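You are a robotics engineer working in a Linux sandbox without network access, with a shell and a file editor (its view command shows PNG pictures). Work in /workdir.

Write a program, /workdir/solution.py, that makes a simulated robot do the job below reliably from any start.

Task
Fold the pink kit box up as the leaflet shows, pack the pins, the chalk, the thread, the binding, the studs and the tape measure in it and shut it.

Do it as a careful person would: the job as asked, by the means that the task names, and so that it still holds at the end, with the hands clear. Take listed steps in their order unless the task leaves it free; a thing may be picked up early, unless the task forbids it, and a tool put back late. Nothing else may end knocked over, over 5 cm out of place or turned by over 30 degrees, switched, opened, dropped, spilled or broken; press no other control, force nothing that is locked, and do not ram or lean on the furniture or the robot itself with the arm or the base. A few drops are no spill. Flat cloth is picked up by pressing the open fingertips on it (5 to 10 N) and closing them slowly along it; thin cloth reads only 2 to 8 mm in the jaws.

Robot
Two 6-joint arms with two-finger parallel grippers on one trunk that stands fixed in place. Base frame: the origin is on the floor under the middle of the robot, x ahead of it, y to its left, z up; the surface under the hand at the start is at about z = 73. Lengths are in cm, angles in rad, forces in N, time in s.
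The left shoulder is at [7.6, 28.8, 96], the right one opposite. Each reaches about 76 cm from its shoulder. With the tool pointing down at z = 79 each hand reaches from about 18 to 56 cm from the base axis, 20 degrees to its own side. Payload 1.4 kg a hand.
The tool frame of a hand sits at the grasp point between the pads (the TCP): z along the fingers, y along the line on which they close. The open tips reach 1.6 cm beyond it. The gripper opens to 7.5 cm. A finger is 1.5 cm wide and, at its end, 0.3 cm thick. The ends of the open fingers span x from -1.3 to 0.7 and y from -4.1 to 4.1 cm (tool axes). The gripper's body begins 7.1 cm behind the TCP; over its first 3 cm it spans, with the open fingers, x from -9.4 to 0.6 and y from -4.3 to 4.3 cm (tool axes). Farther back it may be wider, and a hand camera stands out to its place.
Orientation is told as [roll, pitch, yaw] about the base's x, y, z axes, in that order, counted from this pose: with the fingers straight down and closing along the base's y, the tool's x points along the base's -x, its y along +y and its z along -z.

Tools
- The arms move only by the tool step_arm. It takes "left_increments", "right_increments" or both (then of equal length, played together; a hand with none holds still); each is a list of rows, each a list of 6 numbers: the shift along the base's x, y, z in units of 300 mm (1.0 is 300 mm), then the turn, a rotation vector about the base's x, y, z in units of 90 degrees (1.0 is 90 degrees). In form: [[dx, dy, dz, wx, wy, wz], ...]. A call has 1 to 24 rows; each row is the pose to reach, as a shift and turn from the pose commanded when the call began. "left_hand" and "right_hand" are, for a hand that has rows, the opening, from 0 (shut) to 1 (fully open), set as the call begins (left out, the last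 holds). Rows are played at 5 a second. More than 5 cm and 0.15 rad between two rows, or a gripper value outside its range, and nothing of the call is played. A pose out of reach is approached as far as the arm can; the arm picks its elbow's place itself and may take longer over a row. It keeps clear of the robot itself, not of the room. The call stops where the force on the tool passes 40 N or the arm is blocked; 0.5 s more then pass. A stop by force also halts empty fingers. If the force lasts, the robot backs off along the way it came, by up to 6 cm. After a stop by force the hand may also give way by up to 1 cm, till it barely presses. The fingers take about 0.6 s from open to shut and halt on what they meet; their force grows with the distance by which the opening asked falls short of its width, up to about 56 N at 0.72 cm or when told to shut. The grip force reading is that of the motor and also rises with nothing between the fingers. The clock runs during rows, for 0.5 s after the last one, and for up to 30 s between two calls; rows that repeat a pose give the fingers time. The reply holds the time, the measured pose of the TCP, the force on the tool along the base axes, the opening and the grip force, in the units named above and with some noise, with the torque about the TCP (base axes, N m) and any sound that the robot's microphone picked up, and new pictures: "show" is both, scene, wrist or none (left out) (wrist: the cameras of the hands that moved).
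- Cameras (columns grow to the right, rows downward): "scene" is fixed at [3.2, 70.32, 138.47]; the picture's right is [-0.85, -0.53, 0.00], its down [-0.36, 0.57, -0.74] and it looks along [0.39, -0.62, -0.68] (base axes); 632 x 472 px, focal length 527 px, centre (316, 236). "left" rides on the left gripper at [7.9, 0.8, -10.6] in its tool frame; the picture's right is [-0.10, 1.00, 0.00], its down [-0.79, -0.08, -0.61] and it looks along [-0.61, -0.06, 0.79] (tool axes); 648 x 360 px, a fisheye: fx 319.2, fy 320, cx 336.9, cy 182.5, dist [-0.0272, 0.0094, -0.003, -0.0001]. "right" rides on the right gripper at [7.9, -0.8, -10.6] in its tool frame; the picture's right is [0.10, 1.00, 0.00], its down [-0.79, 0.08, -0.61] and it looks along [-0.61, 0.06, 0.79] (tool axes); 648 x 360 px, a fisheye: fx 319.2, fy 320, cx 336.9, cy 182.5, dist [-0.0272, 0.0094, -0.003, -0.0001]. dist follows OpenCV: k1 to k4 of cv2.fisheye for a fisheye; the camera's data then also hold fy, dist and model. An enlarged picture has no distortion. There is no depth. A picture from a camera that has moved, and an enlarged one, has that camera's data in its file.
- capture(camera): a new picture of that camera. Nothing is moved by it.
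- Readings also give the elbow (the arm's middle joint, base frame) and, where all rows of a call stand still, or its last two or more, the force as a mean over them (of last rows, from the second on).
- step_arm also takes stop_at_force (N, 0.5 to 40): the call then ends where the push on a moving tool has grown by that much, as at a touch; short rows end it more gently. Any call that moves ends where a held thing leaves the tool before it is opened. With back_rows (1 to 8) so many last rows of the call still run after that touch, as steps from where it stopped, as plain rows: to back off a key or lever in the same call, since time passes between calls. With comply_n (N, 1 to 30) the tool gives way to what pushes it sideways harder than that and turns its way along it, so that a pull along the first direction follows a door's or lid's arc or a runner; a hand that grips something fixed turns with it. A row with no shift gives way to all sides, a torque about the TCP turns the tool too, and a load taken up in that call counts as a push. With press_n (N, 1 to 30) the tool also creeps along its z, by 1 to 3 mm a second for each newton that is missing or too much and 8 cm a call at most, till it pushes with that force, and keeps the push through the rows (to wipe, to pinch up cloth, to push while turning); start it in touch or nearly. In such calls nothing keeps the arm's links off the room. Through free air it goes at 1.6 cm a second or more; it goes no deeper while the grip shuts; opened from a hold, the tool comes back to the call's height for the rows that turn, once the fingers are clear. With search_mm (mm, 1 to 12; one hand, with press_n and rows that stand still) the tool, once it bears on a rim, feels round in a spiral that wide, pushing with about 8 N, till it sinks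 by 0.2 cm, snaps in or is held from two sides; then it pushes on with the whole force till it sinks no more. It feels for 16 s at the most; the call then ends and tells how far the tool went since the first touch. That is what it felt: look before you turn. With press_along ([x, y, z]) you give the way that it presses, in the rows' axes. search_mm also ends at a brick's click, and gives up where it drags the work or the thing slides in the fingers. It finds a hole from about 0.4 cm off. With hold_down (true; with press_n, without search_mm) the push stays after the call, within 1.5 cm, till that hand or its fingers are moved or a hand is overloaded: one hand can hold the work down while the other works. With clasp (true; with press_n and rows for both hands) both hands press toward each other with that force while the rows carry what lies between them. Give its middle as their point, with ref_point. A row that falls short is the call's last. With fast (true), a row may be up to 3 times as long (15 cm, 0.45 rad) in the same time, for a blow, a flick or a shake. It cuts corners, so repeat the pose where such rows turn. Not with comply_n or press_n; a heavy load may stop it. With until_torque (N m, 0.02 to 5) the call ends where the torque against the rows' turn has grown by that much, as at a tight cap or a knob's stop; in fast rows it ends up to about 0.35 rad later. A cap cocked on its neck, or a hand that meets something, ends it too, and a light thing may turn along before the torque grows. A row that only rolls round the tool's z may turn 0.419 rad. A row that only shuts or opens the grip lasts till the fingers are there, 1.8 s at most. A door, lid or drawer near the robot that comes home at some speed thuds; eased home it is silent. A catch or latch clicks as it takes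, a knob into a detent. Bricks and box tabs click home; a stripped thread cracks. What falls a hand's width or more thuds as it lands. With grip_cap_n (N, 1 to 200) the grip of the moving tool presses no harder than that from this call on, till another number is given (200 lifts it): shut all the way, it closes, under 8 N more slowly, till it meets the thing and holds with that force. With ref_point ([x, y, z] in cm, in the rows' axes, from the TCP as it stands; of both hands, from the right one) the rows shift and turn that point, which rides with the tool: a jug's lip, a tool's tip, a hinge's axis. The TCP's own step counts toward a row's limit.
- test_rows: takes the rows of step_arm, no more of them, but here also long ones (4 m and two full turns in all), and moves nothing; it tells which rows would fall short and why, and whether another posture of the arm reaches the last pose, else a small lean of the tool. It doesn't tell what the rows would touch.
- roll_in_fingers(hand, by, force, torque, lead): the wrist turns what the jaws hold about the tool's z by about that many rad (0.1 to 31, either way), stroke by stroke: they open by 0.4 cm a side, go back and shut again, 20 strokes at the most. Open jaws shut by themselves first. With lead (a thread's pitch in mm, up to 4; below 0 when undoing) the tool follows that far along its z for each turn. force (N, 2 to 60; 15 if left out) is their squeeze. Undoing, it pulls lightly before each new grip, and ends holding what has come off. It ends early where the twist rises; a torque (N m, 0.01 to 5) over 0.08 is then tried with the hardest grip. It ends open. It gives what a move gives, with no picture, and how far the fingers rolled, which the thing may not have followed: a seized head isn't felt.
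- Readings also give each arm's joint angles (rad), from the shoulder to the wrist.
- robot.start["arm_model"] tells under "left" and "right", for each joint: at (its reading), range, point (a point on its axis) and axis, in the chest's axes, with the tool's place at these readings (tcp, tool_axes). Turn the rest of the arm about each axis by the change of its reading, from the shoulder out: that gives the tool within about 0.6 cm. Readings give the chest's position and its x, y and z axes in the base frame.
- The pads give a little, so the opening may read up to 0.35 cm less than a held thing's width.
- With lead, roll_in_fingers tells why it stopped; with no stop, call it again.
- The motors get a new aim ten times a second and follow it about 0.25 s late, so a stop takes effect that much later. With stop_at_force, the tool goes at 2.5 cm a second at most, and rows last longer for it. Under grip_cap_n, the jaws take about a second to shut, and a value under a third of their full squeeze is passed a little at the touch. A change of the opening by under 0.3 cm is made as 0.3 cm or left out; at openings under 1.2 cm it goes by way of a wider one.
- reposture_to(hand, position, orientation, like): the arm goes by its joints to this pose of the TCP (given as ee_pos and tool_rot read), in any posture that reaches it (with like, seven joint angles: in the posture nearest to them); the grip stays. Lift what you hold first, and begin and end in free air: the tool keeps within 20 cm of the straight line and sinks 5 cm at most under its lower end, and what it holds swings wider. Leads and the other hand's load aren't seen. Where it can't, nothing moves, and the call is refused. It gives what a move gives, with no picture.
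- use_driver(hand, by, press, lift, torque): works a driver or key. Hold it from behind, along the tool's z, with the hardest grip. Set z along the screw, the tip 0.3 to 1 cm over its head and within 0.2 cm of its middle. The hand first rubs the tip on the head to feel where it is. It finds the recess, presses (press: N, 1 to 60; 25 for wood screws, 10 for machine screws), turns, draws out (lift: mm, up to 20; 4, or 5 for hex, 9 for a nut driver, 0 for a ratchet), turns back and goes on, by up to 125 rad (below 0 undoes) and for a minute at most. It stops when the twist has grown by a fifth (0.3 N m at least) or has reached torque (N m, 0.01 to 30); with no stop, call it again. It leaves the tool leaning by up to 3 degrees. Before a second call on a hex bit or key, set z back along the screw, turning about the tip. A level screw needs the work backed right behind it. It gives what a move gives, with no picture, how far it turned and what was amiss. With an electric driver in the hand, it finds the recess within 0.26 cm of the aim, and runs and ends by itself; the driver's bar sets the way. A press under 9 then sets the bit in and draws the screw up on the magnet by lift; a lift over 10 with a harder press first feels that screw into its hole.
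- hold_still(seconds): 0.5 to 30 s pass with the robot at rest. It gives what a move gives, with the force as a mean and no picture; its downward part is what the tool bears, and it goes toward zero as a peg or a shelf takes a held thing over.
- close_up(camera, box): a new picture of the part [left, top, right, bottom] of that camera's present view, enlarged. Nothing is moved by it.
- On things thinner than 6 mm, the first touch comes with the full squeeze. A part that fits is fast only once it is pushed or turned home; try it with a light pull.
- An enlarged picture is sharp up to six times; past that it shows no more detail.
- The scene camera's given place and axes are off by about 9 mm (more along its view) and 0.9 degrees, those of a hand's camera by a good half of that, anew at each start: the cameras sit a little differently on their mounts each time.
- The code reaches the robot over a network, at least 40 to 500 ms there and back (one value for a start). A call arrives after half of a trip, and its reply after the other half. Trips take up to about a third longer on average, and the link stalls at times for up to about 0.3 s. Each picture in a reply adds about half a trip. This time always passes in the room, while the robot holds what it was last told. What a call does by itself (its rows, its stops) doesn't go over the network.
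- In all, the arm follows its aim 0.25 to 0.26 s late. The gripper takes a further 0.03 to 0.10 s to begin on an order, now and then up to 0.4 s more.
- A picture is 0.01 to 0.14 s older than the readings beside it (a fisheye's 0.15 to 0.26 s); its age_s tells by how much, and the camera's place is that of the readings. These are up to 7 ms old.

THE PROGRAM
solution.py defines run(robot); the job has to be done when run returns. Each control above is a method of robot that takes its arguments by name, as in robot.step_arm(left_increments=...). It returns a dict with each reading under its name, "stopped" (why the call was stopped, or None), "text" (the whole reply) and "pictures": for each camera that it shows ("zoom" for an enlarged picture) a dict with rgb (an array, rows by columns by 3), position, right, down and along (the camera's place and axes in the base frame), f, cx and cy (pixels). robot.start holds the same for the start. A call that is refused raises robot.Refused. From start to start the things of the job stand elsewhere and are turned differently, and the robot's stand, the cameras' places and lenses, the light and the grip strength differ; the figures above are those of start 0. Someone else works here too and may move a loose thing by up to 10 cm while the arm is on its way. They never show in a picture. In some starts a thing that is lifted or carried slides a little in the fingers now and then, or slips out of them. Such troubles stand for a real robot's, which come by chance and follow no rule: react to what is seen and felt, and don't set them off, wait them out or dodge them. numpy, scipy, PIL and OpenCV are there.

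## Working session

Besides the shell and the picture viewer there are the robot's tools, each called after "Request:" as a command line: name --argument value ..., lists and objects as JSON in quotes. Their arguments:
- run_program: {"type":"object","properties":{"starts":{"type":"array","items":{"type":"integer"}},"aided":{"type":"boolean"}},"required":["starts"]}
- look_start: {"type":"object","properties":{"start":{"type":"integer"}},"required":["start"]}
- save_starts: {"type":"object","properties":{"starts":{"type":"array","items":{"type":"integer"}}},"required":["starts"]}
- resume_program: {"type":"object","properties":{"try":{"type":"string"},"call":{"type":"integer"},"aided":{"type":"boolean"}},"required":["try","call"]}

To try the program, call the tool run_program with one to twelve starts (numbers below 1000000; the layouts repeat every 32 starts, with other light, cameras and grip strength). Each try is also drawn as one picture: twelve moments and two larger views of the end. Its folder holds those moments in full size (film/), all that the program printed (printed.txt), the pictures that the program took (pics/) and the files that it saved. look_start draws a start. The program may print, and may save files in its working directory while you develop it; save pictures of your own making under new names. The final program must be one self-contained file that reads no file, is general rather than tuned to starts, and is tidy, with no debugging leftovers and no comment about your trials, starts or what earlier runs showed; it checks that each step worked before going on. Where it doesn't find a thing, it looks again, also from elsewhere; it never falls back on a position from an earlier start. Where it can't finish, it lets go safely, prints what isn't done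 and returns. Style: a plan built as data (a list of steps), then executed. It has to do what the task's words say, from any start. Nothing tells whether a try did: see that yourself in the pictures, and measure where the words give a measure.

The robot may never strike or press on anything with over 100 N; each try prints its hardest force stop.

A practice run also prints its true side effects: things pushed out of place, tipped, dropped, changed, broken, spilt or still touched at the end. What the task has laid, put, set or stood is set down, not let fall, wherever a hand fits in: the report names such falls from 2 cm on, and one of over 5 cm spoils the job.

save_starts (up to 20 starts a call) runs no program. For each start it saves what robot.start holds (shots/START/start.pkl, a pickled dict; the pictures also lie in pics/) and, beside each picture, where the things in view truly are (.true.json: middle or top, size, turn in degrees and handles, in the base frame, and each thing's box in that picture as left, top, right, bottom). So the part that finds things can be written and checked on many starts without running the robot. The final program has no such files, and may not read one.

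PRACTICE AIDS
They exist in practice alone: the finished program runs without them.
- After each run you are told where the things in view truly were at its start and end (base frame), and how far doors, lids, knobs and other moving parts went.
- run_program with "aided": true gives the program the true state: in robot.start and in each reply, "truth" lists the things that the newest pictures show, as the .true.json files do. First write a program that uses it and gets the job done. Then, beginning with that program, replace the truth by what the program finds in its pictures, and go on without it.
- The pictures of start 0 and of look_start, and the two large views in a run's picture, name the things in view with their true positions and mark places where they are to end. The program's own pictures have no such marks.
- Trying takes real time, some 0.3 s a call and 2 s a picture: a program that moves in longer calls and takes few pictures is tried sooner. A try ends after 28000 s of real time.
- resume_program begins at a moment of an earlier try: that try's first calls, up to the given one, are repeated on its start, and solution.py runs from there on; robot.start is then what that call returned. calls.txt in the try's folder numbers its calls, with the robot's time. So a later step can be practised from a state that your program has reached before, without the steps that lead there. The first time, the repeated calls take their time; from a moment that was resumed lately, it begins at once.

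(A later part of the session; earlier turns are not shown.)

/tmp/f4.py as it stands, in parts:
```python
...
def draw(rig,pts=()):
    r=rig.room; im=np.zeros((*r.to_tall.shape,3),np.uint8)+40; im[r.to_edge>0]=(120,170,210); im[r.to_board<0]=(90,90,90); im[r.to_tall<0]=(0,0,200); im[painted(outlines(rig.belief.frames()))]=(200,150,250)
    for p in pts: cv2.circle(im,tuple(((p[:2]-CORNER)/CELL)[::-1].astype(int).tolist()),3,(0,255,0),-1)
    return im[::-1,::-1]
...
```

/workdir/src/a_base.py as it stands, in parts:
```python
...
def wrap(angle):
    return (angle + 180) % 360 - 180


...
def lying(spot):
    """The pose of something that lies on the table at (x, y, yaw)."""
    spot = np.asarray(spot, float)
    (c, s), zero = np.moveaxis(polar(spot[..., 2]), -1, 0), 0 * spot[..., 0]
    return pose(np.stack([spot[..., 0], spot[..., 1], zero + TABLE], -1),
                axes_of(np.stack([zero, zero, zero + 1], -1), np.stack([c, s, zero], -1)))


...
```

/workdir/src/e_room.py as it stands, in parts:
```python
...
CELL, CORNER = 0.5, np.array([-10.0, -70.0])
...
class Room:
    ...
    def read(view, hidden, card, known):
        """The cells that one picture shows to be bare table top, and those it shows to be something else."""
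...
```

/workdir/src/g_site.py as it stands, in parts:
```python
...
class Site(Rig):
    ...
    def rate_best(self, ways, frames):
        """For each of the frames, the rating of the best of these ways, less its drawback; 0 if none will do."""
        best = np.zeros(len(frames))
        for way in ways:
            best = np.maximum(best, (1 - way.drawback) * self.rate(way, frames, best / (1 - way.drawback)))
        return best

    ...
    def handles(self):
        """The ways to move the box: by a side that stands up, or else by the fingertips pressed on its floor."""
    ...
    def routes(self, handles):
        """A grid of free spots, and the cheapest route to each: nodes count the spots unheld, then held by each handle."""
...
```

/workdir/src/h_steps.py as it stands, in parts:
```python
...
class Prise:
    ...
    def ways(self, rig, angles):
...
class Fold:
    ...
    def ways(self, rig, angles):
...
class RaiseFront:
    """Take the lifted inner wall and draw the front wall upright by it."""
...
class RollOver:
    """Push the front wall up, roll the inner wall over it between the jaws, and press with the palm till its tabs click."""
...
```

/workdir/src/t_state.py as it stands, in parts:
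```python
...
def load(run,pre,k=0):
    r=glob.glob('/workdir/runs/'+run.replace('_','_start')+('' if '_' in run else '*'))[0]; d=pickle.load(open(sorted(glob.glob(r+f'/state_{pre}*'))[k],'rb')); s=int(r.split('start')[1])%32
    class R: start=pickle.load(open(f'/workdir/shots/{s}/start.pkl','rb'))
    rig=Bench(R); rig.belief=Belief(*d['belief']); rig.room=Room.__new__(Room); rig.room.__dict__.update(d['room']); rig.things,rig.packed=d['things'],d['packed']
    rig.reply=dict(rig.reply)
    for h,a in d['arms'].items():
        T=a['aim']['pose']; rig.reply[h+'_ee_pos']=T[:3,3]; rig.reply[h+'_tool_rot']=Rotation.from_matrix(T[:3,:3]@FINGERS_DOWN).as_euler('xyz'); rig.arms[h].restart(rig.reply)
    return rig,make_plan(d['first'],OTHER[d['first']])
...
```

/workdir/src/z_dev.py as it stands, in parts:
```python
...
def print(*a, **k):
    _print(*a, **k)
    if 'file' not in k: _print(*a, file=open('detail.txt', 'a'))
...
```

```bash
cd /workdir; cat src/e_room.py | sed -n '/^CELL\|^class Room/,$p'; cat > /tmp/g1.py <<'EOF'
exec(open('/tmp/f4.py').read().split("if __name__")[0])
rig,plan=load('098_61','07',0)
im=cv2.resize(draw(rig),None,fx=2,fy=2,interpolation=0); print(im.shape,CORNER,CELL)
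sc=cv2.imread('/workdir/runs/098_start61/pics/000_scene.png'); h=max(im.shape[0],sc.shape[0]); P=lambda a:np.pad(a,((0,h-a.shape[0]),(0,0),(0,0)))
cv2.imwrite('/tmp/a.png',np.hstack([P(im),P(sc)]))
spots,cost,came=rig.routes(rig.handles()); ok=np.isfinite(cost); print(len(spots),ok.sum())
for w in range(-180,180,18):
    m=abs(wrap(spots[:,2]-w))<3.1; F=lying(spots[m]); R=rig.rate_best(RaiseFront().ways(rig,rig.belief.angles),F); R2=rig.rate_best(RollOver().ways(rig,{**rig.belief.angles,**RaiseFront.outcome}),F)
    print(w,m.sum(),(m&ok).sum(),'raise',(R>.3).sum(),((R>.3)&ok[m]).sum(),'roll',(R2>.3).sum(),((R2>.3)&ok[m]).sum())
EOF
python3 /tmp/g1.py
```

```text
CELL, CORNER = 0.5, np.array([-10.0, -70.0])
PLANE = np.stack(np.meshgrid(CORNER[0] + CELL * np.arange(220), CORNER[1] + CELL * np.arange(320), TABLE, indexing='ij'), -1)[:, :, 0]


def painted(polygons):
    """A map of the table's cells that lie in any of these convex polygons."""
    mask = np.zeros(PLANE.shape[:2], np.uint8)
    for polygon in polygons:
        cells = ((np.asarray(polygon)[:, :2] - CORNER) / CELL)[:, ::-1]
        cv2.fillConvexPoly(mask, cv2.convexHull(np.round(16 * cells).astype(np.int32)), 1, shift=4)
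    return mask > 0


def signed_distance(mask):
    return CELL * (ndimage.distance_transform_edt(~mask) - ndimage.distance_transform_edt(mask))


def grown(mask, by):
    """The mask widened by so many cm, or narrowed if that is negative."""
    return signed_distance(mask) <= by if mask.any() else mask


def lookup(chart, points):
    cells = np.moveaxis((points[..., :2] - CORNER) / CELL, -1, 0)
    return ndimage.map_coordinates(chart, cells, order=1, mode='nearest')


def outlines(frames):
    return [carried(T, [(*corner, 0) for corner in BLANK[name].outline]) for T, name in zip(frames, PANELS)]


def likely_spots(view, image, angles, near, count=4):
    """The spots at which the box, folded like this, best matches the pink in a picture."""
    evidence = np.nan_to_num(sample(image, view.project(PLANE)) - 0.5).astype(np.float32)
    middle = np.array(PLANE.shape[:2]) // 2
    matches = []
    for yaw in range(-180, 180, 4):
        shapes = [view.origin + (p - view.origin) * (view.origin[2] - TABLE) / (view.origin[2] - p[:, 2:])
                  for p in outlines(lying((*near, yaw)) @ fold(angles))]
        shadow = painted([p[:, :2] - near + PLANE[tuple(middle)][:2] for p in shapes]).astype(np.uint8)
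        kernel = (shadow - 0.5 * (cv2.dilate(shadow, np.ones((9, 9))) - shadow)).astype(np.float32)
        scores = cv2.filter2D(evidence, -1, kernel, borderType=cv2.BORDER_CONSTANT)
        matches.append((scores.max(), *PLANE[np.unravel_index(scores.argmax(), scores.shape)][:2], yaw))
    spots = []
    for _, *spot in sorted(matches, reverse=True):
        if all(abs(wrap(spot[2] - other[2])) > 20 for other in spots):
            spots.append(np.array(spot))
    return spots[:count]


def thing_corners(thing, spot, foot):
    rim = polar(np.arange(0, 360, 15)) if thing.round else np.array([(1, 1), (1, -1), (-1, -1), (-1, 1)])
    return carried(lying(spot), [(*xy, foot + z) for xy in rim * thing.size[:2] / 2 for z in (0, thing.size[2])])


def patches_of(rgb, thing):
    """The pixels of the largest patches of a thing's colour; first where it is full, then also where glare pales it."""
    *colours, bright = log_colour(rgb)
    colours, hue = np.stack(colours, -1) - GREY, thing.colour - GREY
    strength, aside = colours @ hue / (hue @ hue), abs(colours @ (unit(hue)[::-1] * (1, -1)))
    shaded_pink = (colours[..., 0] > 0.3) & (abs(colours[..., 1]) < 0.2) & ((colours[..., 0] < 0.75) | (bright < 4.2))
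    for core, rim, spread in ((0.62, 0.48, 12), (0.52, 0.33, 90)):
        mask = ndimage.binary_opening((strength > core) & (aside < 0.17) & ~shaded_pink, np.ones((2, 2)))
        mask = ndimage.binary_dilation(mask, iterations=spread, mask=(strength > rim) & (aside < 0.24) & ~shaded_pink)
        labels, count = ndimage.label(ndimage.binary_dilation(mask, iterations=3))
        for label in 1 + np.argsort(-np.bincount(labels[mask], minlength=count + 1)[1:])[:3]:
            yield np.argwhere(mask & (labels == label))[:, ::-1]


def find_thing(view, thing, foot_at):
    """Fit a thing to patches of its colour till one fits well; a list of (miss in cm, spot, height of its foot)."""
    ways, grid, fits = polar(np.arange(0, 360, 10)), PLANE[::2, ::2].reshape(-1, 3) + 2 * UP, []
    grid_pixels = view.project(grid)
    for pixels in patches_of(view.rgb, thing):
        if len(pixels) < 25 or not view.shows(pixels).all():
            continue
        extents = (pixels @ ways.T).max(0) + 0.5
        place = grid[norm(grid_pixels - (pixels.min(0) + pixels.max(0)) / 2).argmin()]
        if norm(place[:2]) > 80 or unit(view.origin - place)[2] < 0.35:
            continue
        foot, scale = foot_at(place), norm(place - view.origin) / view.focal[0]

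        def misses(spot):
            """The patch should reach as far as the whole thing, but its sides may be too dark to show their colour."""
            reach = view.project(thing_corners(thing, spot, foot)) @ ways.T - extents
            top, whole = reach[1::2].max(0), reach.max(0)
            return scale * (0.85 * (np.maximum(top, 0) + np.minimum(whole, 0)) + 0.15 * whole)

        fit = min((least_squares(misses, (*place[:2], yaw), loss='cauchy', f_scale=0.12, x_scale=(1, 1, 20), max_nfev=20)
                   for yaw in ((0,) if thing.round else (0, 45, 90, 135))), key=lambda fit: fit.cost)
        if norm(fit.x[:2] - place[:2]) < 4:
            fits.append((abs(fit.fun).mean(), fit.x, foot))
            if fits[-1][0] < 0.1:
                break
    return sorted(fits, key=lambda fit: fit[0])


class Room:
    """Maps of the table top, of the board on it, and of everything taller."""

    def __init__(self, sights, frames, places):
        card = painted(outlines(frames))
        wood, other = np.zeros((2, *card.shape), bool)
        for view, hidden in sights:
            bare, cluttered = self.read(view, hidden, card, wood)
            wood, other = wood | bare, other | cluttered
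        tray = painted([places] if len(places) else [])
        self.board = grown(grown(~wood & ~grown(card, 0.5) & grown(tray, 8), -2), 2) | grown(tray, 3)
        table = painted([PLANE[wood | self.board | painted(outlines(frames)[:1])]])
        before = np.logical_or.accumulate(table[::-1])[::-1] & ~np.logical_or.accumulate(grown(table, -3))
        tall = grown(grown((other | ~table) & ~wood & ~card & ~before & ~grown(self.board, 1), -1.5), 1.5)
        edge = tall & (PLANE[..., 0] < 28) & (abs(PLANE[..., 1]) < 42)
        tall, table = tall & ~edge, table & ~np.logical_or.accumulate(edge[::-1])[::-1]
        self.to_edge = -signed_distance(table)
        self.to_board = signed_distance(self.board)
        self.to_tall = signed_distance(tall)

    @staticmethod
    def read(view, hidden, card, known):
        """The cells that one picture shows to be bare table top, and those it shows to be something else."""
        pixels = view.project(PLANE)
        red, blue, bright = (sample(np.where(hidden, np.nan, layer), pixels) for layer in log_colour(view.rgb))
        seen = (unit(view.origin - PLANE)[..., 2] > 0.4) & (bright > 4.6)
        around = (grown(card, 6) | known) & ~grown(card, 1)
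        wooden = seen & around & (red > 0.1) & (red < 0.4) & (blue < -0.18)
        if wooden.sum() < 100:
            return np.zeros_like(card), np.zeros_like(card)
        alike = (abs(red - np.median(red[wooden])) < 0.07) & (abs(blue - np.median(blue[wooden])) < 0.085)
        labels, count = ndimage.label(grown(seen & alike & (np.hypot(*np.gradient(bright)) < 0.12), -1.5))
        areas, beside, old = (np.bincount(labels[mask], minlength=count + 1) for mask in (labels > 0, around, known))
        table = (areas > 0) & ((areas > 2000) & (beside > 50) | (old > areas / 2))
        return grown(table[labels], 2), (bright > 4.6) & ~alike

    def gap(self, middles, radii, load):
        """The gap between balls and the surroundings, with things of this height on the board."""
        over_board = np.maximum(lookup(self.to_board, middles), middles[..., 2] - TABLE - BOARD - load)
        return (np.minimum(lookup(self.to_tall, middles), over_board) - radii).min(-1)

(440, 640, 3) [-10. -70.] 0.5
5372 5352
-180 71 70 raise 0 0 roll 6 6
-162 40 40 raise 0 0 roll 4 4
-144 28 28 raise 0 0 roll 9 9
-126 45 45 raise 0 0 roll 0 0
-108 70 69 raise 0 0 roll 0 0
-90 87 87 raise 0 0 roll 0 0
-72 120 120 raise 0 0 roll 0 0
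-54 133 133 raise 0 0 roll 2 2
-36 109 109 raise 7 7 roll 21 21
-18 95 95 raise 6 6 roll 20 20
0 96 95 raise 0 0 roll 11 11
18 51 51 raise 0 0 roll 13 13
36 40 40 raise 0 0 roll 15 15
54 75 75 raise 0 0 roll 40 40
72 99 98 raise 0 0 roll 49 48
90 106 106 raise 0 0 roll 41 41
108 116 116 raise 0 0 roll 18 18
126 145 145 raise 0 0 roll 8 8
144 138 138 raise 0 0 roll 2 2
162 111 108 raise 0 0 roll 2 2
```

View /tmp/a.png

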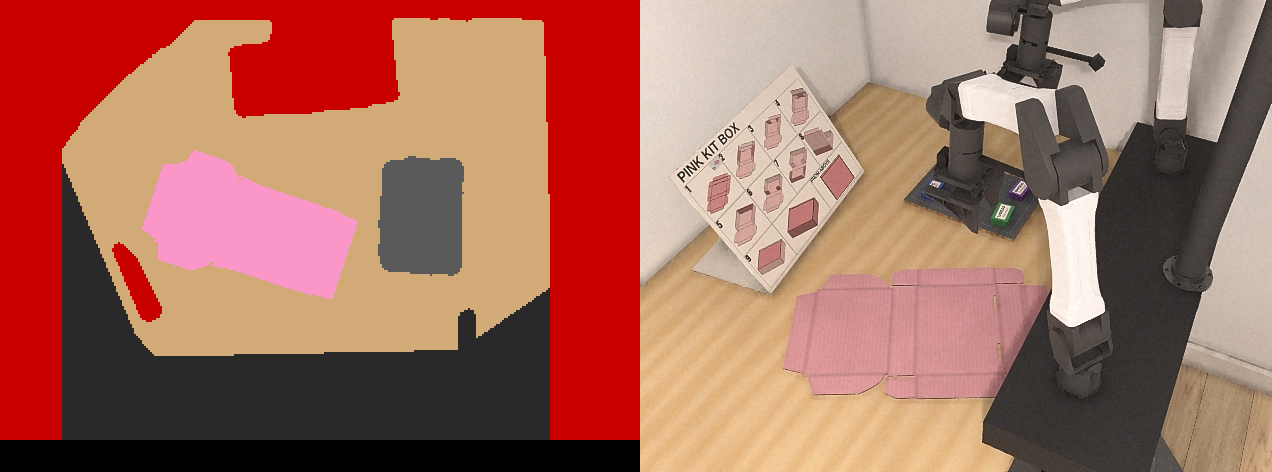

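```bash
cd /workdir && wc -l src/[a-k]_*.py && ls
```

```text
   247 src/a_base.py
   135 src/b_box.py
   124 src/c_eye.py
   257 src/d_belief.py
   160 src/e_room.py
   278 src/f_rig.py
   375 src/g_site.py
   298 src/h_steps.py
    84 src/i_pack.py
   187 src/j_lid.py
   211 src/k_plan.py
  2356 total
bak
det
dev
geo.py
lk
ortho.py
pics
pt
pv
pz
runs
shots
solution.py
src
start0
```

```bash
cd /workdir && cat src/e_room.py
```

```text
# ---------------------------------------------------------------- the table and what is on it

@dataclass(frozen=True)
class Thing:
    """Something to pack: its size, its colour as log_colour gives it, and its place in the box."""
    size: tuple
    round: bool
    colour: tuple
    slot: tuple


THINGS = {
    'pins': Thing((5.4, 3.6, 1.8), False, (-0.35, 0.53), (-6.1, -3.2)),
    'chalk': Thing((5.0, 4.0, 1.7), False, (0.28, -1.25), (5.85, 3.7)),
    'thread': Thing((5.6, 3.8, 1.9), False, (-0.5, -0.53), (5.95, -3.2)),
    'binding': Thing((5.4, 3.4, 1.8), False, (0.48, 0.55), (-6.2, 3.7)),
    'studs': Thing((4.5, 4.5, 1.8), True, (-0.65, -0.02), (-0.1, -3.2)),
    'tape measure': Thing((4.8, 4.8, 1.8), True, (1.15, -0.12), (-0.3, 3.7))}
GREY = np.array([0.08, -0.06])
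BOARD = 0.9

CELL, CORNER = 0.5, np.array([-10.0, -70.0])
PLANE = np.stack(np.meshgrid(CORNER[0] + CELL * np.arange(220), CORNER[1] + CELL * np.arange(320), TABLE, indexing='ij'), -1)[:, :, 0]


def painted(polygons):
    """A map of the table's cells that lie in any of these convex polygons."""
    mask = np.zeros(PLANE.shape[:2], np.uint8)
    for polygon in polygons:
        cells = ((np.asarray(polygon)[:, :2] - CORNER) / CELL)[:, ::-1]
        cv2.fillConvexPoly(mask, cv2.convexHull(np.round(16 * cells).astype(np.int32)), 1, shift=4)
    return mask > 0


def signed_distance(mask):
    return CELL * (ndimage.distance_transform_edt(~mask) - ndimage.distance_transform_edt(mask))


def grown(mask, by):
    """The mask widened by so many cm, or narrowed if that is negative."""
    return signed_distance(mask) <= by if mask.any() else mask


def lookup(chart, points):
    cells = np.moveaxis((points[..., :2] - CORNER) / CELL, -1, 0)
    return ndimage.map_coordinates(chart, cells, order=1, mode='nearest')


def outlines(frames):
    return [carried(T, [(*corner, 0) for corner in BLANK[name].outline]) for T, name in zip(frames, PANELS)]


def likely_spots(view, image, angles, near, count=4):
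    """The spots at which the box, folded like this, best matches the pink in a picture."""
    evidence = np.nan_to_num(sample(image, view.project(PLANE)) - 0.5).astype(np.float32)
    middle = np.array(PLANE.shape[:2]) // 2
    matches = []
    for yaw in range(-180, 180, 4):
        shapes = [view.origin + (p - view.origin) * (view.origin[2] - TABLE) / (view.origin[2] - p[:, 2:])
                  for p in outlines(lying((*near, yaw)) @ fold(angles))]
        shadow = painted([p[:, :2] - near + PLANE[tuple(middle)][:2] for p in shapes]).astype(np.uint8)
        kernel = (shadow - 0.5 * (cv2.dilate(shadow, np.ones((9, 9))) - shadow)).astype(np.float32)
        scores = cv2.filter2D(evidence, -1, kernel, borderType=cv2.BORDER_CONSTANT)
        matches.append((scores.max(), *PLANE[np.unravel_index(scores.argmax(), scores.shape)][:2], yaw))
    spots = []
    for _, *spot in sorted(matches, reverse=True):
        if all(abs(wrap(spot[2] - other[2])) > 20 for other in spots):
            spots.append(np.array(spot))
    return spots[:count]


def thing_corners(thing, spot, foot):
    rim = polar(np.arange(0, 360, 15)) if thing.round else np.array([(1, 1), (1, -1), (-1, -1), (-1, 1)])
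    return carried(lying(spot), [(*xy, foot + z) for xy in rim * thing.size[:2] / 2 for z in (0, thing.size[2])])


def patches_of(rgb, thing):
    """The pixels of the largest patches of a thing's colour; first where it is full, then also where glare pales it."""
    *colours, bright = log_colour(rgb)
    colours, hue = np.stack(colours, -1) - GREY, thing.colour - GREY
    strength, aside = colours @ hue / (hue @ hue), abs(colours @ (unit(hue)[::-1] * (1, -1)))
    shaded_pink = (colours[..., 0] > 0.3) & (abs(colours[..., 1]) < 0.2) & ((colours[..., 0] < 0.75) | (bright < 4.2))
    for core, rim, spread in ((0.62, 0.48, 12), (0.52, 0.33, 90)):
        mask = ndimage.binary_opening((strength > core) & (aside < 0.17) & ~shaded_pink, np.ones((2, 2)))
        mask = ndimage.binary_dilation(mask, iterations=spread, mask=(strength > rim) & (aside < 0.24) & ~shaded_pink)
        labels, count = ndimage.label(ndimage.binary_dilation(mask, iterations=3))
        for label in 1 + np.argsort(-np.bincount(labels[mask], minlength=count + 1)[1:])[:3]:
            yield np.argwhere(mask & (labels == label))[:, ::-1]


def find_thing(view, thing, foot_at):
    """Fit a thing to patches of its colour till one fits well; a list of (miss in cm, spot, height of its foot)."""
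    ways, grid, fits = polar(np.arange(0, 360, 10)), PLANE[::2, ::2].reshape(-1, 3) + 2 * UP, []
    grid_pixels = view.project(grid)
    for pixels in patches_of(view.rgb, thing):
        if len(pixels) < 25 or not view.shows(pixels).all():
            continue
        extents = (pixels @ ways.T).max(0) + 0.5
        place = grid[norm(grid_pixels - (pixels.min(0) + pixels.max(0)) / 2).argmin()]
        if norm(place[:2]) > 80 or unit(view.origin - place)[2] < 0.35:
            continue
        foot, scale = foot_at(place), norm(place - view.origin) / view.focal[0]

        def misses(spot):
            """The patch should reach as far as the whole thing, but its sides may be too dark to show their colour."""
            reach = view.project(thing_corners(thing, spot, foot)) @ ways.T - extents
            top, whole = reach[1::2].max(0), reach.max(0)
            return scale * (0.85 * (np.maximum(top, 0) + np.minimum(whole, 0)) + 0.15 * whole)

        fit = min((least_squares(misses, (*place[:2], yaw), loss='cauchy', f_scale=0.12, x_scale=(1, 1, 20), max_nfev=20)
                   for yaw in ((0,) if thing.round else (0, 45, 90, 135))), key=lambda fit: fit.cost)
        if norm(fit.x[:2] - place[:2]) < 4:
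            fits.append((abs(fit.fun).mean(), fit.x, foot))
            if fits[-1][0] < 0.1:
                break
    return sorted(fits, key=lambda fit: fit[0])


class Room:
    """Maps of the table top, of the board on it, and of everything taller."""

    def __init__(self, sights, frames, places):
        card = painted(outlines(frames))
        wood, other = np.zeros((2, *card.shape), bool)
        for view, hidden in sights:
            bare, cluttered = self.read(view, hidden, card, wood)
            wood, other = wood | bare, other | cluttered
        tray = painted([places] if len(places) else [])
        self.board = grown(grown(~wood & ~grown(card, 0.5) & grown(tray, 8), -2), 2) | grown(tray, 3)
        table = painted([PLANE[wood | self.board | painted(outlines(frames)[:1])]])
        before = np.logical_or.accumulate(table[::-1])[::-1] & ~np.logical_or.accumulate(grown(table, -3))
        tall = grown(grown((other | ~table) & ~wood & ~card & ~before & ~grown(self.board, 1), -1.5), 1.5)
        edge = tall & (PLANE[..., 0] < 28) & (abs(PLANE[..., 1]) < 42)
        tall, table = tall & ~edge, table & ~np.logical_or.accumulate(edge[::-1])[::-1]
        self.to_edge = -signed_distance(table)
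        self.to_board = signed_distance(self.board)
        self.to_tall = signed_distance(tall)

    @staticmethod
    def read(view, hidden, card, known):
        """The cells that one picture shows to be bare table top, and those it shows to be something else."""
        pixels = view.project(PLANE)
        red, blue, bright = (sample(np.where(hidden, np.nan, layer), pixels) for layer in log_colour(view.rgb))
        seen = (unit(view.origin - PLANE)[..., 2] > 0.4) & (bright > 4.6)
        around = (grown(card, 6) | known) & ~grown(card, 1)
        wooden = seen & around & (red > 0.1) & (red < 0.4) & (blue < -0.18)
        if wooden.sum() < 100:
            return np.zeros_like(card), np.zeros_like(card)
        alike = (abs(red - np.median(red[wooden])) < 0.07) & (abs(blue - np.median(blue[wooden])) < 0.085)
        labels, count = ndimage.label(grown(seen & alike & (np.hypot(*np.gradient(bright)) < 0.12), -1.5))
        areas, beside, old = (np.bincount(labels[mask], minlength=count + 1) for mask in (labels > 0, around, known))
        table = (areas > 0) & ((areas > 2000) & (beside > 50) | (old > areas / 2))
        return grown(table[labels], 2), (bright > 4.6) & ~alike

    def gap(self, middles, radii, load):
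        """The gap between balls and the surroundings, with things of this height on the board."""
        over_board = np.maximum(lookup(self.to_board, middles), middles[..., 2] - TABLE - BOARD - load)
        return (np.minimum(lookup(self.to_tall, middles), over_board) - radii).min(-1)
```

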